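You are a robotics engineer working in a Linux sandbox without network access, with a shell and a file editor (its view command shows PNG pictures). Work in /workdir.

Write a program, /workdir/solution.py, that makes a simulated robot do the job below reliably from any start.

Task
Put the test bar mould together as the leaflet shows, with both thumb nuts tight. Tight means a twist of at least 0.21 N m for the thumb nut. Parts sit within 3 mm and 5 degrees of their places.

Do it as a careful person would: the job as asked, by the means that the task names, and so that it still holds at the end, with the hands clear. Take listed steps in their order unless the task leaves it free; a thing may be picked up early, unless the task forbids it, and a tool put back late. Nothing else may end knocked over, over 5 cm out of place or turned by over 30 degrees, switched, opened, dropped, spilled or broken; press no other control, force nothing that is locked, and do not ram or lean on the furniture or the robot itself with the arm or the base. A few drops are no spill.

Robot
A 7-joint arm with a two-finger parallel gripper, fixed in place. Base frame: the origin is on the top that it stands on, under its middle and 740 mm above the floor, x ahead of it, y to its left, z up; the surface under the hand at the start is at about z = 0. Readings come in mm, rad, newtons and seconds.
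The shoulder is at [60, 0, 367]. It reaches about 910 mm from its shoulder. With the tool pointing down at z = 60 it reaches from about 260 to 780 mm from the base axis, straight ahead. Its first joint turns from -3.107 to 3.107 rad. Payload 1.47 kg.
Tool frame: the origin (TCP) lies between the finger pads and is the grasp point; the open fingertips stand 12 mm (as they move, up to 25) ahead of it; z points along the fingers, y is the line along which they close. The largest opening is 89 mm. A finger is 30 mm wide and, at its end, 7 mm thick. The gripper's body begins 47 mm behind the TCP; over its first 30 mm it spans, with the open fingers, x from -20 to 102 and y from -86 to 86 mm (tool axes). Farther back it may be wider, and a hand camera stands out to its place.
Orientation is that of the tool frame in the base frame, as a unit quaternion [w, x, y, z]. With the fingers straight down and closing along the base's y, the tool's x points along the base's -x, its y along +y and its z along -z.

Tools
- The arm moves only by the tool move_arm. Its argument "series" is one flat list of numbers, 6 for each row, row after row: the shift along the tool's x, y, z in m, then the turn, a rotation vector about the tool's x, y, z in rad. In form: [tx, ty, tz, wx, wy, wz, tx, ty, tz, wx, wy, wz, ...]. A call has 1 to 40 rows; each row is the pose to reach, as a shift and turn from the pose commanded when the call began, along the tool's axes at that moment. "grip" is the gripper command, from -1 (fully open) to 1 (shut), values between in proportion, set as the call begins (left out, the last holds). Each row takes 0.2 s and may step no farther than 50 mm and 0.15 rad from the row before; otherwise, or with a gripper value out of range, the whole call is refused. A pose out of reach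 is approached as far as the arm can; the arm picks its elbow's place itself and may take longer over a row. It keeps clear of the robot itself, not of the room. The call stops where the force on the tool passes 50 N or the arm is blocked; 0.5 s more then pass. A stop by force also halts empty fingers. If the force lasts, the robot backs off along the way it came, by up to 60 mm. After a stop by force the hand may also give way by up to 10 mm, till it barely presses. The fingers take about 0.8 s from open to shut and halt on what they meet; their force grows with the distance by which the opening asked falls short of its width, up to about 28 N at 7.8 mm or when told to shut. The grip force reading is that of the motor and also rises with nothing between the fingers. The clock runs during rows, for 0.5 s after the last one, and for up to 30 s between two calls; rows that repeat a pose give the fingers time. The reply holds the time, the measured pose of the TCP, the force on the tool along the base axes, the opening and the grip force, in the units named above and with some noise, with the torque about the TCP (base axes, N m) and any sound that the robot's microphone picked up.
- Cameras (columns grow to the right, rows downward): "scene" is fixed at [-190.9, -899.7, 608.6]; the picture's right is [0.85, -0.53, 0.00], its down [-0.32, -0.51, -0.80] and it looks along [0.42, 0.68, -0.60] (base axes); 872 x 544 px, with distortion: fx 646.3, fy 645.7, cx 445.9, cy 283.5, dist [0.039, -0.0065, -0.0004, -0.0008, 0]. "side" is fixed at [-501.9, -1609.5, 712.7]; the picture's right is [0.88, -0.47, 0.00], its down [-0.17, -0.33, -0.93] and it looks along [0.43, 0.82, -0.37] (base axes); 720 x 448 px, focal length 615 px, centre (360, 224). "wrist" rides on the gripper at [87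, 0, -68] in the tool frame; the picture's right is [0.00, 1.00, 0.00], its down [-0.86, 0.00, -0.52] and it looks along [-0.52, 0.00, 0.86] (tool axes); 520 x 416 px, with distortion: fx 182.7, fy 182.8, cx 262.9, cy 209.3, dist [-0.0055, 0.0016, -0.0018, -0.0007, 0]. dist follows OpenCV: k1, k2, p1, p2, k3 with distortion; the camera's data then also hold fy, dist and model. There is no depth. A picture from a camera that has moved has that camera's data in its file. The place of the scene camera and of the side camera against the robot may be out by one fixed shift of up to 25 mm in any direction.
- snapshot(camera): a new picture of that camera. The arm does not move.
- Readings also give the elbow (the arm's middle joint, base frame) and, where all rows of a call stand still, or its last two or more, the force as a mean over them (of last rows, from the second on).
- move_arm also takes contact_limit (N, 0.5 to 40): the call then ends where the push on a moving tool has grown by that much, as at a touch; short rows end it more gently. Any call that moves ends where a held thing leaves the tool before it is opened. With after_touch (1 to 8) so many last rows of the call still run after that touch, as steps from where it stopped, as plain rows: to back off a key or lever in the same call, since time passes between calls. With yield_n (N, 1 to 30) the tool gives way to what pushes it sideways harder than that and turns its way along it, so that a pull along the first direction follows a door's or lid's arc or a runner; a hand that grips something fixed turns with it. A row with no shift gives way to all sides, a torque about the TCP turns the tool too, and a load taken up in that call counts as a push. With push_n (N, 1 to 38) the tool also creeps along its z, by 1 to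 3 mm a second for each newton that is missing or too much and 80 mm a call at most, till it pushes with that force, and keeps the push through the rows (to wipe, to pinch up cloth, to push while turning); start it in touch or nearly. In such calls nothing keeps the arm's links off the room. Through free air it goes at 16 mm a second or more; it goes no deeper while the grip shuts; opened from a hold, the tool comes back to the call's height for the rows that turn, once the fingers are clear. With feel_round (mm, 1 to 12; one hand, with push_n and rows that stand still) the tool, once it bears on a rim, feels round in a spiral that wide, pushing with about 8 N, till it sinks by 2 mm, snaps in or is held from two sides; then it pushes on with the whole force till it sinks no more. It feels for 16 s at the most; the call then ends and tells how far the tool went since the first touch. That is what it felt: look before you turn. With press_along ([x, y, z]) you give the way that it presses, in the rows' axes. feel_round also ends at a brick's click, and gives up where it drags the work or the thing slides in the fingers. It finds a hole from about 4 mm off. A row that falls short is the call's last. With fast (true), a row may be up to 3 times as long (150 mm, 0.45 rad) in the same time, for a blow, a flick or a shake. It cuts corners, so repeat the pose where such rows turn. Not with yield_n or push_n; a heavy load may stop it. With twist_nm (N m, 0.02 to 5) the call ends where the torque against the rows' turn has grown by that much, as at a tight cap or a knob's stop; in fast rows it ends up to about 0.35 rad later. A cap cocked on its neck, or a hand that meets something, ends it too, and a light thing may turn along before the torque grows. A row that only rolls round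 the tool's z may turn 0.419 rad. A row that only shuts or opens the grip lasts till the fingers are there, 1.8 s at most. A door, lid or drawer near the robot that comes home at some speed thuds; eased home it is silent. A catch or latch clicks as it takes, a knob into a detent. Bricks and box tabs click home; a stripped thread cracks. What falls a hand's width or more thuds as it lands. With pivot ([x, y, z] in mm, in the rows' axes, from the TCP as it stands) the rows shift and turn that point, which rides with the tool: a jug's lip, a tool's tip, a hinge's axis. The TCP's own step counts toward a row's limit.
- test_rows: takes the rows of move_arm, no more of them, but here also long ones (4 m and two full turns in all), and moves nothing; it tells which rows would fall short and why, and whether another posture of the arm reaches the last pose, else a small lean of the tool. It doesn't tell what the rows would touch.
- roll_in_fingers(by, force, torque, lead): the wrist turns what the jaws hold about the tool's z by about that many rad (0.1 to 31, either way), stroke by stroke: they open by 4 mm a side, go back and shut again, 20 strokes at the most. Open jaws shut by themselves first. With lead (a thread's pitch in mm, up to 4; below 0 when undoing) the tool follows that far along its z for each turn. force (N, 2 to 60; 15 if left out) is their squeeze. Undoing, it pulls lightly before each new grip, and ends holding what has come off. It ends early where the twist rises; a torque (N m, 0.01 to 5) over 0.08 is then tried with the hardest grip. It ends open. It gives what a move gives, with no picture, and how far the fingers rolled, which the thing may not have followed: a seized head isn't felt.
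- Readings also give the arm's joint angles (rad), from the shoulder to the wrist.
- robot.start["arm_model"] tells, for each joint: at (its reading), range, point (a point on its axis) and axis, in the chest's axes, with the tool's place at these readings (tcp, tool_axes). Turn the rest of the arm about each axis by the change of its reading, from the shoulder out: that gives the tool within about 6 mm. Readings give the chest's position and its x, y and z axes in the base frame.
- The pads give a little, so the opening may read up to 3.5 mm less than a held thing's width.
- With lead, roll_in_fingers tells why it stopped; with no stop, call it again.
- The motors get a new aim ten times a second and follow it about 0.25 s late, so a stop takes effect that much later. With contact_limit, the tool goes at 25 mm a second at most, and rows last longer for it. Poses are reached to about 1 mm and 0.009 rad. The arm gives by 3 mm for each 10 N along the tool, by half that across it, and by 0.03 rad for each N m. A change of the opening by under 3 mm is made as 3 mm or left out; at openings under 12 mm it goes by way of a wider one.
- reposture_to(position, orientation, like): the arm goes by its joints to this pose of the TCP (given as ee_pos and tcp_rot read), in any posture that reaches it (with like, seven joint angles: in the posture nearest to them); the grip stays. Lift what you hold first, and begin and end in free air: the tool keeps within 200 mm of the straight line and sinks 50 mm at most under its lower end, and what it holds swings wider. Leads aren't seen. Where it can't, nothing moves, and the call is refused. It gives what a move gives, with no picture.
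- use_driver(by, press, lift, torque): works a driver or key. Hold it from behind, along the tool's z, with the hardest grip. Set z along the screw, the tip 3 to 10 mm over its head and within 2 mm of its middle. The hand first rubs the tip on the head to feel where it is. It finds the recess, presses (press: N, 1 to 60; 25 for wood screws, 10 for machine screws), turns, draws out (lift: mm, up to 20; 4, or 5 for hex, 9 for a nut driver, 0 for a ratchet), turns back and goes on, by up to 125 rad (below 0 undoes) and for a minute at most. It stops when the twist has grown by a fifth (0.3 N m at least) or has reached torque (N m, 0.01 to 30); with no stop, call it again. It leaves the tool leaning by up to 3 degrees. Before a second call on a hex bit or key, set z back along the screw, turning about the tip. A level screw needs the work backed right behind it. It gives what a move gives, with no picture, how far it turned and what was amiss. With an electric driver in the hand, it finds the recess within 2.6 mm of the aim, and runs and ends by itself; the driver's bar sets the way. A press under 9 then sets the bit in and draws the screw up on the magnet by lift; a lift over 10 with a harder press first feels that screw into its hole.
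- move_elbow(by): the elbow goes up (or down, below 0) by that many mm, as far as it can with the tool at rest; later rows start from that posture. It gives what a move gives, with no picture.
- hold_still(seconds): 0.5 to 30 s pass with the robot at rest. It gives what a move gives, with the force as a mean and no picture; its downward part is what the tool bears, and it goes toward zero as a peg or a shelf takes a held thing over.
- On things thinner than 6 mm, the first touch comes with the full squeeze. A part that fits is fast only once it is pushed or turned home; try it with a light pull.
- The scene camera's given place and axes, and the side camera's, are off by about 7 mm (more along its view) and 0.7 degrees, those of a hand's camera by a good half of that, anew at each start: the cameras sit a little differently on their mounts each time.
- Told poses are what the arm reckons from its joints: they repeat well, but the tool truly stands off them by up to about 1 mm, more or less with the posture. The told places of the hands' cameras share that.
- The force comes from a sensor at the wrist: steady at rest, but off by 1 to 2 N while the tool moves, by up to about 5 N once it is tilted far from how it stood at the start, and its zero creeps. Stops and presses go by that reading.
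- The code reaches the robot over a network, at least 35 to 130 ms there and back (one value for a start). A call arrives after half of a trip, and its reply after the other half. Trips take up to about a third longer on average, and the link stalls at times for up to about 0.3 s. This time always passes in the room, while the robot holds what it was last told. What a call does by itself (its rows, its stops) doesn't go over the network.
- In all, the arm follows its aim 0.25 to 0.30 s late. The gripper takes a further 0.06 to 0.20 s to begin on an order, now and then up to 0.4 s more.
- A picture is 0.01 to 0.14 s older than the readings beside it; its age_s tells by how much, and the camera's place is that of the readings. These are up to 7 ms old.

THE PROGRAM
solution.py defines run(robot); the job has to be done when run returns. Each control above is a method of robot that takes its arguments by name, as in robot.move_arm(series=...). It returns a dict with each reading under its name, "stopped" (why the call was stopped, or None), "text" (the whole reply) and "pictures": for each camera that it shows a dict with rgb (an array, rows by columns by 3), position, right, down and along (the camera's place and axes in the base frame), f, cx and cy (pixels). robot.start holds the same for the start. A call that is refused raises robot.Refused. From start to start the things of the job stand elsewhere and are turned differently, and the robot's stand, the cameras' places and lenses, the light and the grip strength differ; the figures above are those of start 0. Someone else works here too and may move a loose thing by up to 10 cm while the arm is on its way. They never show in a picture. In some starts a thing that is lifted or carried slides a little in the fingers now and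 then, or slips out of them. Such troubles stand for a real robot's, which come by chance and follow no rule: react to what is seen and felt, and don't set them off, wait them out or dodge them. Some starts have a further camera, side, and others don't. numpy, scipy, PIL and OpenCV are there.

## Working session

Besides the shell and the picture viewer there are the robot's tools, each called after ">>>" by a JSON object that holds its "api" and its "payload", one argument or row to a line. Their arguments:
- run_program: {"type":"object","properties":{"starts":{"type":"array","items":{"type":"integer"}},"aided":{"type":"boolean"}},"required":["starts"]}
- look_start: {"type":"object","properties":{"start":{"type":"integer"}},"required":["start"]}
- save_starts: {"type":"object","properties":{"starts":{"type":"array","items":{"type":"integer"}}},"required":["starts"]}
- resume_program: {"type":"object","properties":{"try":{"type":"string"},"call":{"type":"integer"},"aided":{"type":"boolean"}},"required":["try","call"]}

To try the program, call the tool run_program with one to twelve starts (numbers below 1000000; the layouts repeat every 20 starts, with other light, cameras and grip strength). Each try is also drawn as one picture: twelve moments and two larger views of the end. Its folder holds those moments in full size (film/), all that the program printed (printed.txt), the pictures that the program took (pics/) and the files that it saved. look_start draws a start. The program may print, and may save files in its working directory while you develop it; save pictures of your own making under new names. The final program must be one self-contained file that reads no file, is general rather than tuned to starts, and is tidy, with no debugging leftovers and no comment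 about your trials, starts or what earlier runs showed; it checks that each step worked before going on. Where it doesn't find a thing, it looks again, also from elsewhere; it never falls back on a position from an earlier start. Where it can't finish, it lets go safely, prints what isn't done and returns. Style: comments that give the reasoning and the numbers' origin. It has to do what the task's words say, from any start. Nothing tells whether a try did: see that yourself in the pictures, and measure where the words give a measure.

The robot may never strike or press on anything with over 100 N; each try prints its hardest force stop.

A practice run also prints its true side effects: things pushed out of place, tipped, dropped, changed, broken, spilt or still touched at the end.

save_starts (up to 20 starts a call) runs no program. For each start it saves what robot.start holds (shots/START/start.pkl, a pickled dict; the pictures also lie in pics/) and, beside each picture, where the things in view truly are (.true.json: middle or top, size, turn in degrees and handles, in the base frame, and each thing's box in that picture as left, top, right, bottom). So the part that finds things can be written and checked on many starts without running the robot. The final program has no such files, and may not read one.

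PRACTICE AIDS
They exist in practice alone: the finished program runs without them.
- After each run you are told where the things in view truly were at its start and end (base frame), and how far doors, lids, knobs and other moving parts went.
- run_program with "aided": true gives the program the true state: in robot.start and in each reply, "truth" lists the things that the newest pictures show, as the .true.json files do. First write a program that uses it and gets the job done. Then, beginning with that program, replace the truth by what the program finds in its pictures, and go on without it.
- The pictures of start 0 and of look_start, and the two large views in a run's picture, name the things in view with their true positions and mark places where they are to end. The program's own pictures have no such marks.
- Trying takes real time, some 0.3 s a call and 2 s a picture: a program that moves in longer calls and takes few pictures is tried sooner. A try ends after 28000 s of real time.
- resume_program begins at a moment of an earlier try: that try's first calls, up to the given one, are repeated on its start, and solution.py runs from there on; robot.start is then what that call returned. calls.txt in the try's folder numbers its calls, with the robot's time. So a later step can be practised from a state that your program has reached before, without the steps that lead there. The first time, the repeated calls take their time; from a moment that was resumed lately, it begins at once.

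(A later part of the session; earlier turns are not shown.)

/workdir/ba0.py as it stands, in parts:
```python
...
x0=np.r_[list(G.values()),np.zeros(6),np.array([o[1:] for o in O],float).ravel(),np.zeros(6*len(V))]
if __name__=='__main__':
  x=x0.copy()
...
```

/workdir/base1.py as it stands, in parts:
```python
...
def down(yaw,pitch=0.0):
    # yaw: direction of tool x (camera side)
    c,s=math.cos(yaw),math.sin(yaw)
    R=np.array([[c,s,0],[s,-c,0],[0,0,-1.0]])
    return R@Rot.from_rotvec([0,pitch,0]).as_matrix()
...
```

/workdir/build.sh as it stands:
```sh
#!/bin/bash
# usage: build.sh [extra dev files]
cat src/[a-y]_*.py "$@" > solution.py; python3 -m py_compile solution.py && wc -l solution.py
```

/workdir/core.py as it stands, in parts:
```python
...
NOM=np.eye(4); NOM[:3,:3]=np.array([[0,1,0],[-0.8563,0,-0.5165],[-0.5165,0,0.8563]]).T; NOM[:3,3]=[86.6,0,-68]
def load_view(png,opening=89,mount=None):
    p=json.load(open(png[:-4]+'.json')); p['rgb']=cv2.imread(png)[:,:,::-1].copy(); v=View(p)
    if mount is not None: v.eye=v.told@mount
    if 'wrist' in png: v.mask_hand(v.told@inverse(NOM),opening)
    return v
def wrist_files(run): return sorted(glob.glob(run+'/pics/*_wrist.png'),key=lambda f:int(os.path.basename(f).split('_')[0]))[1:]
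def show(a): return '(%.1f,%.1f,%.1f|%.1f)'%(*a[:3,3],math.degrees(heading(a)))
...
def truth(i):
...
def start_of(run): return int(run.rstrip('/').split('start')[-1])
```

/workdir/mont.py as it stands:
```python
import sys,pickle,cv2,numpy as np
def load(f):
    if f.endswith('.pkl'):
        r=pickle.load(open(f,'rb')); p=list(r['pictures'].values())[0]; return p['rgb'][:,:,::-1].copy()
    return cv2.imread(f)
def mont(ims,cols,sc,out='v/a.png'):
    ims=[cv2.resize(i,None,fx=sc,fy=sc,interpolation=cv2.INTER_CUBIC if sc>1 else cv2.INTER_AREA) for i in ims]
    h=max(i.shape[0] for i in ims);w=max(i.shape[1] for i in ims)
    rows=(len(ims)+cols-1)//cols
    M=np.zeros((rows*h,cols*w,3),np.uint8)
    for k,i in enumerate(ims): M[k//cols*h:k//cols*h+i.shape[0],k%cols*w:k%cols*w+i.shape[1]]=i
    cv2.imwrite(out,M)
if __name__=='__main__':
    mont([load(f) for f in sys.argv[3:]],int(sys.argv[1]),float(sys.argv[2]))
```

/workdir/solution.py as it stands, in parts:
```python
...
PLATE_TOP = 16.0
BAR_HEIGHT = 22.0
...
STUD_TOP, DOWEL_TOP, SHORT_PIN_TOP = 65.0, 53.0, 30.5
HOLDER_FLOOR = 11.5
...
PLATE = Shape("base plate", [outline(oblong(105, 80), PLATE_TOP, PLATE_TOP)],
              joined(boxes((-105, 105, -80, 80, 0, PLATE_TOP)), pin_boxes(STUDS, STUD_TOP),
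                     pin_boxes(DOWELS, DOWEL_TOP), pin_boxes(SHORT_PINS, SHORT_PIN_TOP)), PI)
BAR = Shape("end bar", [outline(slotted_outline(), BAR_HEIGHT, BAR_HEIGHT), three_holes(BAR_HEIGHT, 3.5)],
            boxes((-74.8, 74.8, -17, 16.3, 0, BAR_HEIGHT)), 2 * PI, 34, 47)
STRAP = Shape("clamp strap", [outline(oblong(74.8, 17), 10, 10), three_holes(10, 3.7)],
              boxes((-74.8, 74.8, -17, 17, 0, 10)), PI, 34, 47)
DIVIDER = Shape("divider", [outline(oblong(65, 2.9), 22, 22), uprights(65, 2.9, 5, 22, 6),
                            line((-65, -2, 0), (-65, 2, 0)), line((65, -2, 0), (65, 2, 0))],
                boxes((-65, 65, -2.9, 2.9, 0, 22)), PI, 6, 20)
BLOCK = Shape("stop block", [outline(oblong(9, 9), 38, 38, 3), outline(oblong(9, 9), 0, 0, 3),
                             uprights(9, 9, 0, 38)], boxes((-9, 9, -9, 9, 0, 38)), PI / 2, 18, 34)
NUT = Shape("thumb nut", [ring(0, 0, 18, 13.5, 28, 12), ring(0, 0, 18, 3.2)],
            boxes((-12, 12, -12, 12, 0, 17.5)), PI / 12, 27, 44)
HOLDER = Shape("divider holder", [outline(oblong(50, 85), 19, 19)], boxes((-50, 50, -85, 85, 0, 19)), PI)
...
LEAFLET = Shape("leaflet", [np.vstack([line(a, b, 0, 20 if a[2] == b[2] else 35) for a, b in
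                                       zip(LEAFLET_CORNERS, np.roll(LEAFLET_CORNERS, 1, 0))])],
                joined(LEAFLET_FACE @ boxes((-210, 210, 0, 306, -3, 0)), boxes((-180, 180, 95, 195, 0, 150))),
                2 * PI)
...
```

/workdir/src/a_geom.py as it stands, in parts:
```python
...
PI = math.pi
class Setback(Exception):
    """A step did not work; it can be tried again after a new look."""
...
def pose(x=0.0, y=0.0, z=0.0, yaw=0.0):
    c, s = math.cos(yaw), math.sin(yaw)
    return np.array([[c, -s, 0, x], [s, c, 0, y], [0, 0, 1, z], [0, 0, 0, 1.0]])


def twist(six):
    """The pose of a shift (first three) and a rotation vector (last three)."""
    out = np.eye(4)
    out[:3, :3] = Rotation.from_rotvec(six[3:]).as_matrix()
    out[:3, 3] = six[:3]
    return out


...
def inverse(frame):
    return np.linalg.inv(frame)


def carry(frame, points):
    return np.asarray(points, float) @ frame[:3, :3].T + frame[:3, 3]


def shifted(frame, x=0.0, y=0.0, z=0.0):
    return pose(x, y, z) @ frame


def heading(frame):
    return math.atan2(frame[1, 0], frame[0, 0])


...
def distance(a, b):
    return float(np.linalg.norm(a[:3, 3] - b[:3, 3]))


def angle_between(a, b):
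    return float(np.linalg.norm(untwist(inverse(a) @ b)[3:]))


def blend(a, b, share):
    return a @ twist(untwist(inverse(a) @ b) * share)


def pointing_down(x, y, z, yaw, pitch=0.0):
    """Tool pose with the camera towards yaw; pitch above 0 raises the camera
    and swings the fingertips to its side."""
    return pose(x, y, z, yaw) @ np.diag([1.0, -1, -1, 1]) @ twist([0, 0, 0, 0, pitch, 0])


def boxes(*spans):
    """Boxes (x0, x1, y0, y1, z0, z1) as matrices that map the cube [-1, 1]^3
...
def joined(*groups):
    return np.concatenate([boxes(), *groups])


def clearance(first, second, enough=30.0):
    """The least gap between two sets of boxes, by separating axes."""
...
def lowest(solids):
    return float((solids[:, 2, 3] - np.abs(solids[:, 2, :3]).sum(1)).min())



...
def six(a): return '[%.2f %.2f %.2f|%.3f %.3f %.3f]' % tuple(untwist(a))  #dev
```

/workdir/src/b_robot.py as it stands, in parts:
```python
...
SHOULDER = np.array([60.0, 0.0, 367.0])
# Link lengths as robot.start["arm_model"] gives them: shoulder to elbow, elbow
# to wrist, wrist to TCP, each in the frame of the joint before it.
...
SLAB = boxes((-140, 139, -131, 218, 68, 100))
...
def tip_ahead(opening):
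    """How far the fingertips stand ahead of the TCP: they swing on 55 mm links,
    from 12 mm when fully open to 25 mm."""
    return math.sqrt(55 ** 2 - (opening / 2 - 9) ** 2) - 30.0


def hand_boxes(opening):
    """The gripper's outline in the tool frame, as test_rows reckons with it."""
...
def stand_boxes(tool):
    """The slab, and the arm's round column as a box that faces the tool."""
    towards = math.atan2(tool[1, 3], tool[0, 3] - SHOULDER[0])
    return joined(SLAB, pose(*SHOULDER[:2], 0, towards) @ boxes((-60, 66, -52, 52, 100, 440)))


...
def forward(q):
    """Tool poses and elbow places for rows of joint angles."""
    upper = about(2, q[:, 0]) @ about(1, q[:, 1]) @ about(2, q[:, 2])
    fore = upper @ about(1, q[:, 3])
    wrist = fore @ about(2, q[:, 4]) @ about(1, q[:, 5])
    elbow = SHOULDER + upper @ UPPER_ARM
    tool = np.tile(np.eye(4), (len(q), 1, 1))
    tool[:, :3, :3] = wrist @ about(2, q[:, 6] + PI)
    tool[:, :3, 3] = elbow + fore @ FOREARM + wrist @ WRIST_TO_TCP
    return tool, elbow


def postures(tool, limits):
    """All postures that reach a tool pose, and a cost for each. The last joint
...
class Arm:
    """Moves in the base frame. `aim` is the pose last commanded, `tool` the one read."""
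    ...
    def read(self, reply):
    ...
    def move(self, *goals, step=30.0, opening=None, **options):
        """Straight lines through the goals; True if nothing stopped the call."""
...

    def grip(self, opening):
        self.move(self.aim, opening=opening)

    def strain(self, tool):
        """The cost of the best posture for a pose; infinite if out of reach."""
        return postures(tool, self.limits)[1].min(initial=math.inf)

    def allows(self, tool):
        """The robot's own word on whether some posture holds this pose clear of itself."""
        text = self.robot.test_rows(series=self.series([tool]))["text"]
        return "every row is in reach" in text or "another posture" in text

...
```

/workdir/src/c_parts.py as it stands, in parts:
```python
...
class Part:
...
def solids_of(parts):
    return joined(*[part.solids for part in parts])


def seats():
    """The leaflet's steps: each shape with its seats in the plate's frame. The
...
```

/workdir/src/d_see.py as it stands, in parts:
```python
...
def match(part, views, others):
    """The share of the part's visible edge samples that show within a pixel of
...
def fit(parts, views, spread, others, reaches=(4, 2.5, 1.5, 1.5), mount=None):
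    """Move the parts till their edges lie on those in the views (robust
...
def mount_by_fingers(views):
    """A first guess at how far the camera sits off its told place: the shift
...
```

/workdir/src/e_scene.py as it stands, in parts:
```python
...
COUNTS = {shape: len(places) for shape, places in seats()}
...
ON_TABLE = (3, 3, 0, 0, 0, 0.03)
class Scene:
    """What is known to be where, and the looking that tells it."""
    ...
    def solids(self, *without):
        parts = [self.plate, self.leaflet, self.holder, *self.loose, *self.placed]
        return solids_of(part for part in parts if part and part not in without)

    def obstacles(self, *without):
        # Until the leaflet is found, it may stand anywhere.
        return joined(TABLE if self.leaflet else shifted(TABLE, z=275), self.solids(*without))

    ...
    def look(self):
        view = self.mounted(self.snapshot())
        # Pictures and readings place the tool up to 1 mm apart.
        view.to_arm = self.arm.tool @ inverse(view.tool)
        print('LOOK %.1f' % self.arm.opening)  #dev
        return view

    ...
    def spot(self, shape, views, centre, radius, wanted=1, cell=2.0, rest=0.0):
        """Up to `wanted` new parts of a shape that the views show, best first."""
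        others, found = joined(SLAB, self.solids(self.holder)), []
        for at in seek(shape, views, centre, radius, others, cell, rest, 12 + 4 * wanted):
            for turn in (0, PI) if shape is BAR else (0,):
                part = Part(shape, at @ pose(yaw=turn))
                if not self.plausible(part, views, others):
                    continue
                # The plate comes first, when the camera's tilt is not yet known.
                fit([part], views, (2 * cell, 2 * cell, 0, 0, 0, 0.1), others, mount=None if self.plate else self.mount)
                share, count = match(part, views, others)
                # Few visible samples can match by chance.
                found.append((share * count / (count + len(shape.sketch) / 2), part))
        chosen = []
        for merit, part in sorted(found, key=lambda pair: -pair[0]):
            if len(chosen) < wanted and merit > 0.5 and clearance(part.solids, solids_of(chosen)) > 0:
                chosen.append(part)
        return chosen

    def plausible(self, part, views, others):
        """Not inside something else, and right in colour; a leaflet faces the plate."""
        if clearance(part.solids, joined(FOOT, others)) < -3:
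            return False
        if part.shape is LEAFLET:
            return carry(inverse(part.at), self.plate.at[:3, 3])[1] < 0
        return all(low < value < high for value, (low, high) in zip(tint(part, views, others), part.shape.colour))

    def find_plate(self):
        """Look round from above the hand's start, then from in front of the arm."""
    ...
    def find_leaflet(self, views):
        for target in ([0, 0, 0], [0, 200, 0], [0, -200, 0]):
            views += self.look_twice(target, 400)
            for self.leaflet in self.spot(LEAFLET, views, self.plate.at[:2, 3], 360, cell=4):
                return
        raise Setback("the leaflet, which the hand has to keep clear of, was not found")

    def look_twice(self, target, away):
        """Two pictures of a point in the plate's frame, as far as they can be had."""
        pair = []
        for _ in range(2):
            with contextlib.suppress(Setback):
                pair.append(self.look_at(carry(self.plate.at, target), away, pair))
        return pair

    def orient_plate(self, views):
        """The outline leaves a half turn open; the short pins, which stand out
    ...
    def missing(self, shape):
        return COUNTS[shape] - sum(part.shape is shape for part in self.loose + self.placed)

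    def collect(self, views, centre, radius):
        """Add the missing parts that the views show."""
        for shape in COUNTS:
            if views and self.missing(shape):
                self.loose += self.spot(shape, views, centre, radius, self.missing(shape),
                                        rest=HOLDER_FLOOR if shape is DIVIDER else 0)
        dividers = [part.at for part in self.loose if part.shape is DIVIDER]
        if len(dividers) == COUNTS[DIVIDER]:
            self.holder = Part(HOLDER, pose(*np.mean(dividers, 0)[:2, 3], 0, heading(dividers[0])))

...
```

View /workdir/v/a.png

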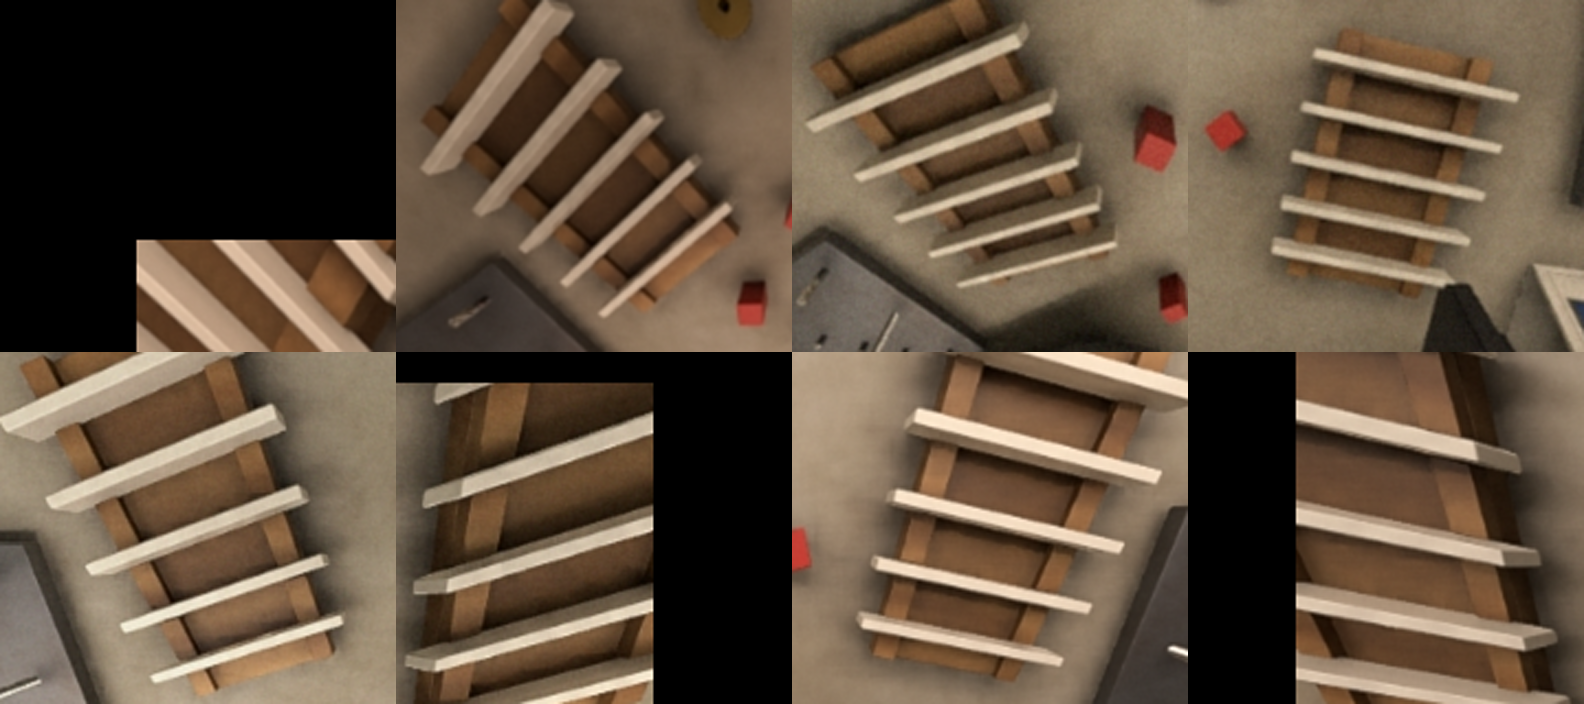

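```bash
cd /workdir && python3 - <<'E'
import re
s=open('src/e_scene.py').read()
old=s[s.index("        chosen = []\n"):s.index("    def plausible")]
new='''        chosen = []
        for merit, part in sorted(found, key=lambda pair: -pair[0]):
            if merit > 0.5 and clearance(part.solids, solids_of(chosen)) > 0:
                chosen.append(part)
        if shape is DIVIDER:
            # Any straight edge in the room resembles one divider, but not a row of them.
            rows = [[b for b in chosen if (np.abs(carry(inverse(a.at), b.at[:3, 3])[:2]) < (15, 140)).all()]
                    for a in chosen]
            chosen = max(rows, key=len, default=[])
        return chosen[:wanted]

'''
s=s.replace(old,new)
old=s[s.index("    def collect"):]
new='''    def collect(self, views, centre, radius, shapes=COUNTS):
        """Add the missing parts that the views show."""
        for shape in shapes:
            if views and self.missing(shape):
                self.loose += self.spot(shape, views, centre, radius, self.missing(shape),
                                        rest=HOLDER_FLOOR if shape is DIVIDER else 0)
        dividers = [part.at for part in self.loose if part.shape is DIVIDER]
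        if len(dividers) == COUNTS[DIVIDER]:
            self.holder = Part(HOLDER, pose(*np.mean(dividers, 0)[:2, 3], 0, heading(dividers[0])))

    def calibrate(self, views):
        """Solve for the camera's seat on the hand, with all that is found so far."""
        for _ in range(2):
            self.mount = fit([self.plate] + self.loose, views, ON_TABLE, joined(SLAB, self.leaflet.solids),
                             mount=self.mount)
        print('mount', six(self.mount), 'plate', show(self.plate.at), [self.missing(shape) for shape in COUNTS])  #dev

    def survey(self):
        """Find the plate and the leaflet from high up, then the parts from lower down."""
        views = self.find_plate()
        self.find_leaflet(views)
        left, middle, right = (self.look_twice([x, 0, 0], away) for x, away in ((-320, 280), (0, 210), (320, 280)))
        self.take_stock(views, left + middle + right)

    def take_stock(self, far, near):
        """The large and the colourful parts come first: they improve the calibration
        that the others need."""
        self.calibrate(far + near)
        self.orient_plate(far[-2:] + near)
        for shapes in ((STRAP, BAR, BLOCK), COUNTS):
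            self.collect(near, self.plate.at[:2, 3], 620, shapes)
            self.calibrate(far + near)
'''
s=s.replace(old,new)
open('src/e_scene.py','w').write(s)
E
cat > t9.py <<'E'
from core import *
import sys,time,collections
for run in sys.argv[1:]:
    sc=Scene(None,None); F=wrist_files(run); t=time.time()
    m0=mount_by_fingers([load_view(f) for f in F[:3]]); V=[load_view(f,89,m0) for f in F[:11]]
    sc.mount=m0; sc.plate=sc.spot(PLATE,V[:3],V[0].tool[:2,3],520,1,3)[0]; sc.mount=fit([sc.plate],V[:3],ON_TABLE,SLAB,mount=m0)
    for v in V[3:]: v.eye=v.told@sc.mount
    sc.leaflet=sc.spot(LEAFLET,V[:5],sc.plate.at[:2,3],360,1,4)[0]
    sc.take_stock(V[:5],V[5:])
    tp,tl,P=truth(start_of(run)); bad=[]
    for p in sc.loose:
        q=min((q for q in P if q.shape is p.shape),key=lambda q:distance(p.at,q.at)); da=(heading(p.at)-heading(q.at)+p.shape.period/2)%p.shape.period-p.shape.period/2
        if distance(p.at,q.at)>3 or (abs(da)>.1 and p.shape is not NUT): bad.append((p.shape.name,show(p.at),show(q.at)))
    print('==',run[-7:],round(time.time()-t),show(inverse(tp.at)@sc.plate.at),[sc.missing(s) for s in COUNTS],bad,flush=True)
E
export OMP_NUM_THREADS=1 OPENBLAS_NUM_THREADS=1
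(python3 t9.py runs/008_start{0,5,8} > o1.txt 2>&1 &) ; python3 t9.py runs/008_start{9,4,11} > o2.txt 2>&1; sleep 8; cat o1.txt o2.txt
```

```text
mount [0.79 -0.15 -4.42|-0.002 0.008 -0.002] plate (241.3,-249.7,-0.0|90.2) [2, 5, 3, 2, 2]
pins [-79.5 -63. ]
mount [2.34 -0.81 -5.54|-0.003 0.003 -0.001] plate (240.3,-250.3,-0.0|-89.8) [0, 5, 0, 0, 2]
mount [2.32 -0.66 -5.51|-0.003 0.003 -0.000] plate (240.3,-250.3,-0.0|-89.9) [0, 0, 0, 0, 0]
== _start0 33 (0.3,0.3,-0.0|0.1) [0, 0, 0, 0, 0] []
mount [-0.59 2.85 -8.17|-0.002 0.005 -0.002] plate (550.0,-243.3,0.0|-179.7) [2, 5, 3, 2, 2]
pins [-53.3 -73.3]
mount [0.07 1.77 -9.80|-0.005 0.000 0.001] plate (550.4,-241.0,0.0|179.9) [0, 5, 0, 0, 2]
mount [0.15 2.03 -9.82|-0.004 0.000 0.001] plate (550.6,-240.9,0.0|179.9) [0, 0, 0, 0, 0]
== _start5 28 (-0.6,0.9,0.0|-0.1) [0, 0, 0, 0, 0] []
mount [-3.39 -2.50 1.69|-0.005 0.003 0.003] plate (382.7,-41.9,0.0|135.1) [2, 5, 3, 2, 2]
pins [-76.5 -58.8]
mount [-3.05 -1.45 1.85|-0.002 0.002 0.005] plate (382.1,-41.8,0.0|-45.0) [0, 5, 0, 0, 2]
mount [-3.11 -1.48 1.81|-0.002 0.002 0.004] plate (382.2,-41.8,0.0|-45.0) [0, 0, 0, 0, 0]
== _start8 30 (-0.0,0.3,0.0|0.0) [0, 0, 0, 0, 0] []
mount [-2.53 -1.81 2.91|-0.006 0.004 0.011] plate (239.1,-150.3,0.0|89.9) [2, 5, 3, 2, 2]
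pins [-62.3 -40.4]
mount [-2.02 -0.42 2.75|-0.004 0.004 0.010] plate (239.0,-149.7,0.0|-90.1) [0, 5, 0, 0, 2]
mount [-1.96 0.08 2.73|-0.003 0.003 0.010] plate (239.3,-149.5,0.0|-90.2) [0, 0, 0, 0, 0]
== _start9 33 (-0.5,-0.7,0.0|-0.2) [0, 0, 0, 0, 0] []
mount [2.84 -0.23 -1.12|-0.006 0.000 -0.005] plate (240.7,-149.5,0.0|89.9) [2, 5, 3, 2, 2]
pins [-69.5 -48.6]
mount [2.19 0.92 -1.21|-0.004 0.002 -0.003] plate (240.1,-149.2,0.0|-90.2) [0, 5, 0, 0, 2]
mount [2.19 0.98 -1.16|-0.004 0.002 -0.004] plate (240.4,-149.4,0.0|-90.2) [0, 0, 0, 0, 0]
== _start4 28 (-0.6,0.4,0.0|-0.2) [0, 0, 0, 0, 0] []
mount [-0.77 -6.49 -4.81|-0.003 -0.008 -0.005] plate (501.5,-204.8,-0.0|135.0) [2, 5, 3, 2, 2]
pins [-59.6 -76.4]
mount [-0.23 -5.77 -4.96|-0.003 -0.008 -0.006] plate (501.6,-204.7,-0.0|135.0) [0, 5, 0, 0, 2]
mount [-0.35 -5.33 -5.20|-0.002 -0.008 -0.006] plate (501.4,-204.5,-0.0|135.0) [0, 0, 0, 0, 0]
== start11 30 (0.8,0.1,-0.0|0.0) [0, 0, 0, 0, 0] []
```

```bash
cd /workdir && cat > src/f_plan.py <<'E'

# ------------------------------------------------------------------ planning

# Fingertips and loads travel at this height, 20 mm over the studs.
CARRY = 85.0
PITCHES = (0, 0.15, -0.15, 0.3, -0.3, 0.5, -0.5, 0.7, -0.7)


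def holds(shape):
    """The ways to hold a shape, as (cost, tool pose in its frame), best first:
    deep, in the middle and upright."""
    found = []
    pad = np.array([(x, 0, -z) for x in range(-15, 16, 3) for z in range(0, 25)], float)
    for (rank, depth), offset, pitch in itertools.product(enumerate(shape.depths), shape.offsets, PITCHES):
        # A pitched fingertip leads with a corner; what counts is where the pad bears.
        tips = pointing_down(0, 0, shape.height - depth + 15 * abs(math.sin(pitch)), 0, pitch)
        points = carry(tips, pad)
        bearing = points[points[:, 2] < shape.height, 0].mean()
        hold = shifted(tips, x=offset - bearing) @ pose(z=-tip_ahead(shape.width))
        cost = 0.6 * rank + (offset / (0.2 * shape.length)) ** 2 + 8 * pitch ** 2
        # A part that is not the same after a half turn can be held from either end.
        found += [(cost, pose(yaw=turn) @ hold) for turn in ((0, PI) if shape.period > PI else (0,))]
    return sorted(found, key=lambda pair: pair[0])


def at_height(tool, carried, height):
    """The tool pose moved up or down till the lowest thing it carries is at a height."""
    return shifted(tool, z=height - lowest(tool @ carried))


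class Planner:
    """Chooses how to take a part so that it can also be put where it belongs."""

    def __init__(self, arm, scene):
        self.arm, self.scene = arm, scene

    def effort(self, tool, hand, others):
        """The cost of coming straight down to a tool pose; infinite if the hand
        would touch something or the arm can't do it."""
        way = [blend(tool, at_height(tool, hand, CARRY + 25), share) for share in (0, 0.15, 0.4, 1)]
        gap = min(min(clearance(t @ hand, others, 6), clearance(t @ hand, stand_boxes(t), 6) - 0.5) for t in way)
        if gap < 1:
            return math.inf
        return ((6 - gap) / 3) ** 2 + max(self.arm.strain(way[0]), self.arm.strain(way[-1]))

    def choose(self, part, goals):
        """The best (cost, part's pose, hold, goal), or None. `goals` are (cost,
        pose in the plate's frame); the poses come back turned by the part's symmetry."""
        shape, others = part.shape, self.scene.solids(part, self.scene.holder if part.shape is DIVIDER else None)
        hand = joined(hand_boxes(shape.opening), hand_boxes(shape.width))
        turns = [pose(yaw=k * shape.period) for k in range(round(2 * PI / shape.period))]

        def cheapest(options, frame, hold, limit):
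            rated = [(cost + self.effort(frame @ at @ turn @ hold, hand, others), at @ turn)
                     for cost, at in options if cost < limit for turn in turns]
            for cost, at in sorted(rated, key=lambda pair: pair[0])[:3]:
                if cost < limit and self.arm.allows(frame @ at @ hold):
                    return cost, at
            return math.inf, None

        best = (30.0, None)
        for cost, hold in holds(shape):
            if cost >= best[0] - 0.3:
                break
            taking, start = cheapest([(0, part.at)], np.eye(4), hold, best[0] - cost)
            putting, goal = cheapest(goals, self.scene.plate.at, hold, best[0] - cost - taking)
            if goal is not None:
                best = (cost + taking + putting, start, hold, goal)
        return None if best[1] is None else best
E
cat > src/g_job.py <<'E'

# ------------------------------------------------------------------- the job

# How far a held part may be off in its own axes: the pads fix its y and two
# of its turns, but it can slide and swing between them.
IN_HAND = (3, 0.3, 1, 0.01, 0.05, 0.01)
# The height at which each kind first meets the mould on its way down.
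ENTRY = {BAR: STUD_TOP, STRAP: STUD_TOP, NUT: STUD_TOP, DIVIDER: PLATE_TOP + BAR_HEIGHT,
         BLOCK: PLATE_TOP + BAR_HEIGHT}


class Job:
    def __init__(self, robot):
        self.robot = robot
        self.arm = Arm(robot)
        self.scene = Scene(robot, self.arm)
        self.planner = Planner(self.arm, self.scene)
        self.held = self.hold = None

    def load(self):
        """The held part's boxes in the tool frame."""
        return inverse(self.hold) @ self.held.shape.solids if self.held else boxes()

    def carried(self):
        return joined(hand_boxes(self.arm.opening), self.load())

    def travel(self, tool):
        self.arm.travel(at_height(tool, self.carried(), CARRY), self.load(), self.scene.obstacles(self.held))

    def rise(self):
        """Straight up to the carrying height, by way of a side step if the slab is above."""
        carried, start = self.carried(), self.arm.aim
        top = at_height(start, carried, max(CARRY, lowest(start @ carried)))
        for reach, way in itertools.product((0, 25, 50, 90), np.arange(8) * PI / 4):
            x, y = reach * math.cos(way), reach * math.sin(way)
            low = shifted(start, z=27)
            corners = [low, shifted(low, x, y), shifted(top, x, y)]
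            steps = [blend(a, b, k / 4) for a, b in zip(corners, corners[1:]) for k in range(5)]
            if all(clearance(t @ self.load(), SLAB) > 4 for t in steps) if self.held else True:
                return self.arm.move(*(corners if reach else [top]), step=15)

    def take(self, part, goals):
        """Pick a part up; gives the goal that the hold was chosen for."""
        arm, scene, shape = self.arm, self.scene, part.shape
        arm.grip(shape.opening)
        for _ in range(3):
            plan = self.planner.choose(part, goals)
            if not plan:
                raise Setback("no hold for the %s" % shape.name)
            _, part.at, hold, goal = plan
            print('plan %.1f' % plan[0], show(part.at), six(inverse(pointing_down(0, 0, 0, 0)) @ hold), show(goal))  #dev
            before = part.at
            self.travel(part.at @ hold)
            view = scene.look()
            scene.update(view, part)
            print('seen', six(inverse(before) @ part.at))  #dev
            if distance(before @ hold, part.at @ hold) < 4:
                break
        target = view.to_arm @ part.at @ hold
        arm.settle(shifted(target, z=max(shape.depths) + 10))
        if not arm.move(arm.aim @ inverse(arm.tool) @ target, step=5, contact_limit=8):
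            self.rise()
            raise Setback("the fingers met something beside the %s" % shape.name)
        arm.grip(0)
        print('grip %.1f' % arm.opening, arm.force, six(inverse(target) @ arm.tool))  #dev
        if abs(arm.opening - shape.width) > 3.5:
            arm.grip(shape.opening)
            self.rise()
            raise Setback("the fingers missed the %s" % shape.name)
        self.held, self.hold = part, pose(y=-(inverse(view.to_arm @ part.at) @ arm.tool)[1, 3]) @ inverse(view.to_arm @ part.at) @ arm.tool
        self.hold = shifted(hold, *((inverse(view.to_arm @ part.at) @ arm.tool)[:3, 3] - hold[:3, 3]) * [1, 0, 1])
        scene.loose.remove(part)
        self.rise()
        return goal

    def measure(self):
        """One picture gives the part's place in the hand and the plate's under it."""
        scene, part = self.scene, self.held
        view = scene.look()
        part.at = view.tool @ inverse(self.hold)
        old, oldp = part.at, scene.plate.at  #dev
        fit([part], [view], IN_HAND, boxes())
        self.hold = inverse(part.at) @ view.tool
        others = joined(SLAB, part.solids, scene.solids(scene.plate))
        fit([scene.plate], [view], ON_TABLE, others)
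        print('hand', six(inverse(old) @ part.at), '%.2f %d' % match(part, [view], boxes()), 'plate', six(inverse(oldp) @ scene.plate.at), '%.2f %d' % match(scene.plate, [view], others))  #dev
        return view

    def insert(self, goal):
        """Lower the held part to a pose in the plate's frame."""
        arm, scene, shape = self.arm, self.scene, self.held.shape
        over = pose(z=ENTRY[shape] + 5 - goal[2, 3]) @ goal
        self.travel(scene.plate.at @ goal @ self.hold)
        view = self.measure()
        for attempt in range(4):
            arm.move(view.to_arm @ scene.plate.at @ over @ self.hold, step=10)
            view = self.measure()
            arm.settle(view.to_arm @ scene.plate.at @ pose(z=-3) @ over @ self.hold)
            target = view.to_arm @ scene.plate.at @ goal @ self.hold
            arm.move(shifted(arm.aim, z=target[2, 3] - arm.tool[2, 3] - 1.5), step=2.5, contact_limit=8)
            short = arm.tool[2, 3] - target[2, 3]
            print('down short %.1f' % short, arm.force, six(inverse(target) @ arm.tool), arm.stopped)  #dev
            if short < 1.5:
                return
        raise Setback("the %s did not go in" % shape.name)

    def release(self):
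        self.arm.grip(self.held.shape.opening)
        self.held = None
        self.rise()

    def fill(self, shape, seat):
        scene = self.scene
        part = min((p for p in scene.loose if p.shape is shape), key=lambda p: np.linalg.norm(p.at[:2, 3] - SHOULDER[:2]))
        goals = [(0, seat)] + ([(z / 3, pose(z=z) @ seat) for z in (4, 8, 12)] if shape is DIVIDER else [])
        goal = self.take(part, goals)
        self.insert(goal)
        if shape is NUT:
            raise SystemExit  #dev
        self.release()
        part.at = scene.plate.at @ seat
        scene.placed.append(part)

    def assemble(self):
        self.scene.survey()
        for shape, places in seats():
            for seat in places:
                print('==', shape.name)  #dev
                self.fill(shape, seat)


def run(robot):
    job = Job(robot)
    try:
        job.assemble()
    except Setback as trouble:
        print("Not done:", trouble)
    except SystemExit:  #dev
        pass  #dev
E
python3 - <<'E'
s=open('/workdir/src/b_robot.py').read()
s=s.replace('''    def grip(self, opening):
''','''    def settle(self, goal):
        """Go to a pose and take out what the joints' friction leaves, which can be 1 mm."""
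        self.move(goal, step=10)
        for _ in range(2):
            print('  settle', six(inverse(goal) @ self.tool))  #dev
            if distance(goal, self.tool) < 0.3 and angle_between(goal, self.tool) < 0.003:
                break
            self.move(self.aim @ inverse(self.tool) @ goal)

    def grip(self, opening):
''')
open('/workdir/src/b_robot.py','w').write(s)
s=open('/workdir/src/e_scene.py').read()
s=s.replace("        print('LOOK %.1f' % self.arm.opening)  #dev\n","")
s+='''
    def update(self, view, part):
        """Fit a loose part in a new view; it has to be about where it was."""
        others = joined(SLAB, self.solids(part, self.holder))
        fit([part], [view], ON_TABLE, others)
        print('update %.2f %d' % match(part, [view], others), end=' ')  #dev
        if match(part, [view], others)[0] < 0.5:
            raise Setback("the %s is not where it was" % part.shape.name)
'''
open('/workdir/src/e_scene.py','w').write(s)
E
./build.sh
```

```text
1129 solution.py
```

>>> {"api": "run_program", "payload": {
  "starts": [0],
  "aided": true
}}

```text
start 0: the program ran to its end; ended at 91 s after 52 calls; force stops 0; side effects: mould comb0 is still touched; picture: runs/009_start0/film.png
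truly, at the start (base frame, mm): slotted end bar middle [190.0, -66.0, 11.0], turned -88.0 degrees; clamp strap middle [366.0, 59.0, 5.0], turned -90.0 degrees; slotted end bar middle [243.0, -5.0, 11.0], turned -89.0 degrees; clamp strap middle [321.0, 147.0, 5.0], turned -98.0 degrees; divider strip middle [261.0, -468.0, 23.0], turned -82.0 degrees; divider strip middle [293.0, -463.0, 23.0], turned -82.0 degrees; divider strip middle [325.0, -459.0, 23.0], turned -82.0 degrees; divider strip middle [356.0, -454.0, 23.0], turned -82.0 degrees; divider strip middle [388.0, -450.0, 23.0], turned -82.0 degrees; stop block middle [199.0, -500.0, 19.0], turned -119.0 degrees; stop block middle [139.0, -530.0, 19.0], turned -117.0 degrees; stop block middle [241.0, -569.0, 19.0], turned -57.0 degrees; thumb nut middle [195.0, -652.0, 9.0], turned -110.0 degrees; thumb nut middle [356.0, -587.0, 9.0], turned -82.0 degrees; mould base plate middle [240.0, -250.0, 33.0], turned -90.0 degrees; divider holder middle [325.0, -459.0, 10.0], turned -82.0 degrees
truly, at the end (base frame, mm): slotted end bar middle [239.0, -67.0, 121.0], turned -88.0 degrees; clamp strap middle [366.0, 59.0, 5.0], turned -90.0 degrees; slotted end bar middle [243.0, -5.0, 11.0], turned -89.0 degrees; clamp strap middle [321.0, 147.0, 5.0], turned -98.0 degrees; divider strip middle [261.0, -468.0, 23.0], turned -82.0 degrees; divider strip middle [293.0, -463.0, 23.0], turned -82.0 degrees; divider strip middle [325.0, -459.0, 23.0], turned -82.0 degrees; divider strip middle [356.0, -454.0, 23.0], turned -82.0 degrees; divider strip middle [388.0, -450.0, 23.0], turned -82.0 degrees; stop block middle [199.0, -500.0, 19.0], turned -119.0 degrees; stop block middle [139.0, -530.0, 19.0],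 turned -117.0 degrees; stop block middle [241.0, -569.0, 19.0], turned -57.0 degrees; thumb nut middle [195.0, -652.0, 9.0], turned -110.0 degrees; thumb nut middle [356.0, -587.0, 9.0], turned -82.0 degrees; mould base plate middle [240.0, -250.0, 33.0], turned -90.0 degrees; leaflet middle [569.0, -322.0, 133.0], turned -93.0 degrees
mount [0.84 -1.21 -4.98|-0.004 0.009 -0.003] plate (240.8,-249.8,0.0|90.4) [2, 5, 3, 2, 2]
pins [-80.6 -62.9]
mount [2.48 -0.80 -5.58|-0.003 0.003 -0.001] plate (240.5,-250.2,-0.0|-90.0) [0, 5, 0, 0, 2]
mount [2.55 -0.82 -5.40|-0.003 0.003 -0.000] plate (240.3,-250.3,-0.0|-90.0) [0, 0, 0, 0, 0]
== end bar
plan 1.6 (190.1,-66.7,-0.0|2.2) [0.00 0.00 -34.42|0.000 0.000 0.000] (77.3,0.0,16.5|90.0)
update 0.97 143 seen [0.98 -1.73 -0.00|-0.000 -0.000 -0.005]
  settle [0.01 0.36 0.01|-0.003 -0.005 -0.006]
  settle [-0.09 0.35 -0.39|0.007 0.001 0.004]
grip 34.1 [ 0.2 -0.4  1.9] [0.13 -0.24 -0.09|-0.001 0.007 -0.000]
Not done: no clear way to [ 240. -328.  120.]
```

```bash
cd /workdir && tail -5 runs/009_start0/calls.txt | cut -c1-300; cat > fake.py <<'E'
from core import *
import sys,time
class Fake:
    class Refused(Exception): pass
    def __init__(s,i):
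        s.start=pickle.load(open(f'/workdir/shots/{i}/start.pkl','rb')); s.lim=np.array(s.start['arm_model']['range'])
        s.q=np.array(s.start['joint angles']); s.T=forward(s.q[None])[0][0]; s.gap=89; s.n=0; s.log=[]; s.width=0
    def reply(s):
        return dict(tcp_rot=np.roll(Rotation.from_matrix(s.T[:3,:3]).as_quat(),1),ee_pos=s.T[:3,3].copy(),force=[0,0,0],torque=[0,0,0],finger_gap=s.gap,stopped=None,text='every row is in reach',**{'joint angles':s.q})
    def move_arm(s,series,grip=None,**k):
        r=np.array(series).reshape(-1,6)*[1e3,1e3,1e3,1,1,1]; T0=s.arm.aim
        for x in r:
            s.T=T0@twist(x); q,c=postures(s.T,s.lim)
            if len(q): s.q=q[np.abs(q-s.q).sum(1).argmin()]
        if grip is not None: s.gap=max(s.width,(1-grip)/2*89)
        return s.reply()
    def test_rows(s,series): s.n+=1; return s.reply()
    def reposture_to(s,position,orientation,like):
        s.q=np.array(like); s.T=np.eye(4); s.T[:3,:3]=Rotation.from_quat(np.roll(orientation,-1)).as_matrix(); s.T[:3,3]=position; s.log.append(position); return s.reply()
def world(i):
    r=Fake(i); j=Job(r); r.arm=j.arm; sc=j.scene; sc.plate,sc.leaflet,sc.loose=truth(i)
    if sc.leaflet is None: sc.leaflet=Part(LEAFLET,sc.plate.at@pose(0,320-96.5))
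    for p in sc.loose:
        if p.shape is BAR and carry(inverse(p.at),sc.plate.at[:3,3])[1]>0: p.at=p.at@pose(yaw=PI)
    d=[p.at for p in sc.loose if p.shape is DIVIDER]; sc.holder=Part(HOLDER,pose(*np.mean(d,0)[:2,3],0,heading(d[0])))
    sc.told_mount=NOM
    return r,j
if __name__=='__main__':
  for i in map(int,sys.argv[1:]):
    r,j=world(i); sc=j.scene; arm=j.arm; out=[]; t=time.time()
    for shape,places in seats():
        for seat in places:
            part=min((p for p in sc.loose if p.shape is shape),key=lambda p:np.linalg.norm(p.at[:2,3]-SHOULDER[:2]))
            goals=[(0,seat)]+([(z/3,pose(z=z)@seat) for z in (4,8,12)] if shape is DIVIDER else [])
            r.width=0; arm.grip(shape.opening); r.n=0; plan=j.planner.choose(part,goals); msg=shape.name.split()[-1][:3]
            if plan:
                c,part.at,hold,goal=plan; msg+='%.0f'%c; r.log=[]
                try:
                    j.travel(part.at@hold); msg+=':%d'%len(r.log); r.log=[]; arm.move(part.at@hold); r.width=shape.width; arm.grip(0); j.held,j.hold=part,hold; sc.loose.remove(part); j.rise()
                    j.travel(sc.plate.at@goal@hold); msg+='%d'%len(r.log); arm.move(sc.plate.at@goal@hold)
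                except Setback as e: msg+=' NOWAY'
                j.held=None; j.rise()
            else: msg+=' NOPLAN'
            if part in sc.loose: sc.loose.remove(part)
            part.at=sc.plate.at@seat; sc.placed.append(part); out.append(msg)
    print(i,round(time.time()-t),' '.join(out),flush=True)
E
export OMP_NUM_THREADS=1 OPENBLAS_NUM_THREADS=1; timeout 500 python3 fake.py 0 1 5 7
```

```text
44 83.4 s move_arm
45 85.3 s move_arm
46 87.1 s move_arm
47 89.8 s move_arm
48 91.3 s reposture_to
0 4 bar2:11 bar1:11 div0:11 div1:11 div2:11 div2:11 div1:11 blo1:11 blo2:11 blo2:11 str2:11 str2:11 nut0:11 nut0:11
1 9 bar1:11 bar0:11 div NOPLAN div2:11 div2:11 div2:11 div1:22 blo3:21 blo2:11 blo2:11 str3:11 str2:11 nut1:11 nut0:12
5 5 bar2:11 bar9:12 div0:11 div1:11 div2:11 div2:11 div1:11 blo1:11 blo1:11 blo1:11 str2:11 str NOPLAN nut0:11 nut0:11
7 10 bar1:11 bar1:11 div NOPLAN div2:11 div3:11 div2:12 div2:11 blo2:11 blo2:11 blo2:11 str3:11 str2:11 nut1:11 nut0:11
```

```bash
cd /workdir && cat > dev_run.py <<'E'

import pickle, base64
STATE = None
class Counted:
    def __init__(s, r): s.r, s.start, s.Refused, s.time, s.truth = r, r.start, r.Refused, r.start['time_s'], {}
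    def __getattr__(s, n):
        def f(**k):
            try: out = getattr(s.r, n)(**k)
            except s.Refused as e:
                print('REFUSED', n, str(e)[:200], {a: np.round(b, 2).tolist() for a, b in k.items() if a != 'series'}); raise
            s.time = out.get('time_s', s.time); s.last = out
            return out
        return f
SH = {s.name: s for s in (PLATE, BAR, STRAP, DIVIDER, BLOCK, NUT, HOLDER, LEAFLET)}
def dump(job, tag=''):
    sc = job.scene; d = lambda p: p and (p.shape.name, p.at)
    pickle.dump(dict(m=sc.mount, t=sc.told_mount, one=[d(p) for p in (sc.plate, sc.leaflet, sc.holder, job.held)], loose=[d(p) for p in sc.loose],
                     placed=[d(p) for p in sc.placed], aim=job.arm.aim, hold=job.hold), open('state_%.1f.pkl' % job.robot.time, 'wb'))
    print('== %s @%.1f' % (tag, job.robot.time))
def restore(job):
    s = pickle.loads(base64.b64decode(STATE)); sc = job.scene; u = lambda p: p and Part(SH[p[0]], p[1])
    sc.mount, sc.told_mount, job.arm.aim, job.hold = s['m'], s['t'], s['aim'], s['hold']
    sc.plate, sc.leaflet, sc.holder, job.held = map(u, s['one']); sc.loose = [u(p) for p in s['loose']]; sc.placed = [u(p) for p in s['placed']]
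    sc.survey = lambda: None
_Job = Job
def Job(robot):
    if STATE: robot.start.setdefault('arm_model', {'range': RANGE})
    job = _Job(Counted(robot))
    if STATE: restore(job)
    return job
E
cat > build.sh <<'E'
#!/bin/bash
# usage: build.sh [-r TRY TIME] [extra dev files]   development build
R=""; if [ "$1" == "-r" ]; then R=$2; T=$3; shift 3; fi
cat src/[a-y]_*.py dev_run.py > solution.py
if [ -n "$R" ]; then python3 - "$R" "$T" >> solution.py <<'P'
import sys,base64,pickle,glob,numpy as np
r=glob.glob('runs/%s*'%sys.argv[1])[0]
print('STATE = %r'%base64.b64encode(open('%s/state_%s.pkl'%(r,sys.argv[2]),'rb').read()))
print('RANGE = %r'%np.array(pickle.load(open('shots/0/start.pkl','rb'))['arm_model']['range']).tolist())
print(r,[l.strip() for l in open(r+'/calls.txt') if abs(float(l.split()[1])-float(sys.argv[2]))<0.11],file=sys.stderr)
P
fi
[ $# -gt 0 ] && cat "$@" >> solution.py; python3 -m py_compile solution.py && wc -l solution.py
E
head -3 runs/009_start0/calls.txt
python3 - <<'E'
s=open('/workdir/src/g_job.py').read()
s=s.replace("""                print('==', shape.name)  #dev
                self.fill(shape, seat)""","""                if any(p.shape is shape and distance(p.at, self.scene.plate.at @ seat) < 20 for p in self.scene.placed): continue  #dev
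                dump(self, shape.name)  #dev
                self.fill(shape, seat)""")
open('/workdir/src/g_job.py','w').write(s)
E
./build.sh
```

```text
1 1.2 s move_arm
2 2.1 s reposture_to
3 2.2 s snapshot
1160 solution.py
```

>>> {"api": "run_program", "payload": {
  "starts": [0],
  "aided": true
}}

```text
start 0: the program ran to its end; ended at 120 s after 97 calls; force stops 0; side effects: none; picture: runs/010_start0/film.png
truly, at the start (base frame, mm): slotted end bar middle [190.0, -66.0, 11.0], turned -88.0 degrees; clamp strap middle [366.0, 59.0, 5.0], turned -90.0 degrees; slotted end bar middle [243.0, -5.0, 11.0], turned -89.0 degrees; clamp strap middle [321.0, 147.0, 5.0], turned -98.0 degrees; divider strip middle [261.0, -468.0, 23.0], turned -82.0 degrees; divider strip middle [293.0, -463.0, 23.0], turned -82.0 degrees; divider strip middle [325.0, -459.0, 23.0], turned -82.0 degrees; divider strip middle [356.0, -454.0, 23.0], turned -82.0 degrees; divider strip middle [388.0, -450.0, 23.0], turned -82.0 degrees; stop block middle [199.0, -500.0, 19.0], turned -119.0 degrees; stop block middle [139.0, -530.0, 19.0], turned -117.0 degrees; stop block middle [241.0, -569.0, 19.0], turned -57.0 degrees; thumb nut middle [195.0, -652.0, 9.0], turned -110.0 degrees; thumb nut middle [356.0, -587.0, 9.0], turned -82.0 degrees; mould base plate middle [240.0, -250.0, 33.0], turned -90.0 degrees; divider holder middle [325.0, -459.0, 10.0], turned -82.0 degrees
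truly, at the end (base frame, mm): slotted end bar middle [239.0, -326.0, 29.0], turned -90.0 degrees; clamp strap middle [366.0, 59.0, 5.0], turned -90.0 degrees; slotted end bar middle [243.0, -5.0, 11.0], turned -89.0 degrees; clamp strap middle [321.0, 147.0, 5.0], turned -98.0 degrees; divider strip middle [261.0, -468.0, 23.0], turned -82.0 degrees; divider strip middle [293.0, -463.0, 23.0], turned -82.0 degrees; divider strip middle [325.0, -459.0, 23.0], turned -82.0 degrees; divider strip middle [356.0, -454.0, 23.0], turned -82.0 degrees; divider strip middle [388.0, -450.0, 23.0], turned -82.0 degrees; stop block middle [199.0, -500.0, 19.0], turned -119.0 degrees; stop block middle [139.0, -530.0, 19.0], turned -117.0 degrees; stop block middle [241.0, -569.0, 19.0], turned -57.0 degrees; thumb nut middle [195.0, -652.0, 9.0], turned -110.0 degrees; thumb nut middle [356.0, -587.0, 9.0], turned -82.0 degrees; mould base plate middle [240.0, -250.0, 33.0], turned -90.0 degrees; divider holder middle [325.0, -459.0, 10.0], turned -82.0 degrees
mount [1.19 -1.20 -4.96|-0.004 0.008 -0.003] plate (240.8,-249.9,-0.0|90.3) [2, 5, 3, 2, 2]
pins [-80.  -62.2]
mount [2.45 -0.83 -5.53|-0.003 0.003 -0.001] plate (240.4,-250.3,-0.0|-89.9) [0, 5, 0, 0, 2]
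mount [2.53 -0.73 -5.62|-0.003 0.003 -0.000] plate (240.4,-250.3,-0.0|-90.0) [0, 0, 0, 0, 0]
== end bar @47.6
plan 1.6 (190.1,-66.5,-0.0|2.2) [0.00 0.00 -34.42|0.000 0.000 0.000] (77.3,0.0,16.5|90.0)
REFUSED reposture_to it found no way there; nothing moved {'position': [190.13, -66.54, 108.19], 'orientation': [-0.0, 1.0, 0.02, -0.0], 'like': [-2.12, -0.42, 1.27, 3.01, -2.13, -0.48, 1.27]}
update 0.97 143 seen [1.06 -2.01 -0.00|0.000 -0.000 -0.004]
  settle [0.43 0.64 0.11|-0.001 0.001 -0.003]
  settle [-0.65 -0.10 0.31|-0.001 -0.001 -0.003]
grip 34.1 [-0.5  0.1 -0.1] [0.06 -0.48 0.91|0.003 0.001 -0.001]
hand [-1.77 -0.27 -0.35|0.002 -0.000 0.004] 0.92 119 plate [-0.09 -1.75 -0.00|-0.000 -0.000 -0.002] 0.95 64
hand [-0.16 -0.05 -0.19|-0.002 0.003 -0.000] 0.91 119 plate [-0.16 0.14 -0.00|-0.000 -0.000 -0.001] 0.97 65
  settle [0.22 -0.36 0.07|-0.005 -0.005 0.001]
  settle [-0.38 0.55 -0.43|0.005 0.001 0.003]
down short 1.5 [-0.1 -1.4 -2.8] [0.30 0.31 -1.53|-0.001 0.005 -0.003] stopped in row 1: the force on the tool changed by as much as was asked; the commanded pose now lies on the row's line, as far along as the tool got
hand [-0.12 -0.07 0.03|-0.003 0.004 0.001] 0.92 119 plate [0.39 -0.59 -0.00|-0.000 -0.000 -0.000] 0.98 64
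  settle [0.71 -0.08 0.22|-0.003 -0.003 -0.005]
  settle [-0.99 0.03 0.01|0.005 0.001 0.009]
down short 1.5 [ 0.1 -0.7 -2.5] [0.50 0.13 -1.49|-0.001 -0.001 -0.001] stopped in row 1: the force on the tool changed by as much as was asked; the commanded pose now lies on the row's line, as far along as the tool got
== end bar @112.5
plan 1.4 (243.2,-5.7,0.0|1.0) [-1.68 0.00 -30.38|0.000 0.150 0.000] (-77.3,0.0,16.5|-90.0)
REFUSED reposture_to it found no way there; nothing moved {'position': [241.56, -5.78, 110.23], 'orientation': [-0.0, 1.0, 0.01, 0.07], 'like': [-1.2, -0.2, 0.74, 3.01, -2.17, -0.24, 1.73]}
REFUSED reposture_to it found no way there; nothing moved {'position': [241.56, -5.78, 110.23], 'orientation': [-0.0, 1.0, 0.01, 0.07], 'like': [-1.2, -0.2, 0.74, 3.01, -2.17, -0.24, 1.73]}
REFUSED reposture_to it found no way there; nothing moved {'position': [241.56, -5.78, 135.23], 'orientation': [-0.0, 1.0, 0.01, 0.07], 'like': [-1.22, -0.37, 0.8, 2.98, -2.26, -0.43, 1.87]}
Not done: no clear way to [242.  -6. 110.]
```

```bash
cd /workdir && cat > dev_x.py <<'E'

def run(robot):
    job=Job(robot); arm=job.arm; sc=job.scene; rng=np.random.default_rng(0)
    print(np.round(arm.limits,2).tolist())
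    g=arm.aim
    for k in range(5):
        g2=shifted(g,*rng.uniform(-15,15,2),rng.uniform(0,20))
        arm.move(shifted(g2,z=15)); arm.move(g2,step=10); print('move',six(inverse(g2)@arm.tool))
        for j in range(2): arm.move(g2); print('  same',six(inverse(g2)@arm.tool))
        arm.read(robot.hold_still(seconds=2)); print('  hold',six(inverse(g2)@arm.tool))
        arm.move(arm.aim@inverse(arm.tool)@g2); print('  corr',six(inverse(g2)@arm.tool))
        arm.move(arm.aim); print('  same',six(inverse(g2)@arm.tool))
        for j in range(2): g2=shifted(g2,z=-4); arm.move(g2,step=2); print('  down',six(inverse(g2)@arm.tool))
E
./build.sh -r 010 112.5 dev_x.py; python3 - <<'E'
import sys; sys.path.insert(0,'/workdir')
from core import *
import mont
F=wrist_files('/workdir/runs/010_start0'); print([os.path.basename(f) for f in F[-5:]])
mont.mont([cv2.imread(f) for f in F[-3:-1]],2,1.9,'/workdir/v/a.png')
E
```

```text
1175 solution.py
['028_wrist.png', '049_wrist.png', '059_wrist.png', '061_wrist.png', '069_wrist.png']runs/010_start0 ['65 112.5 s move_arm']
```

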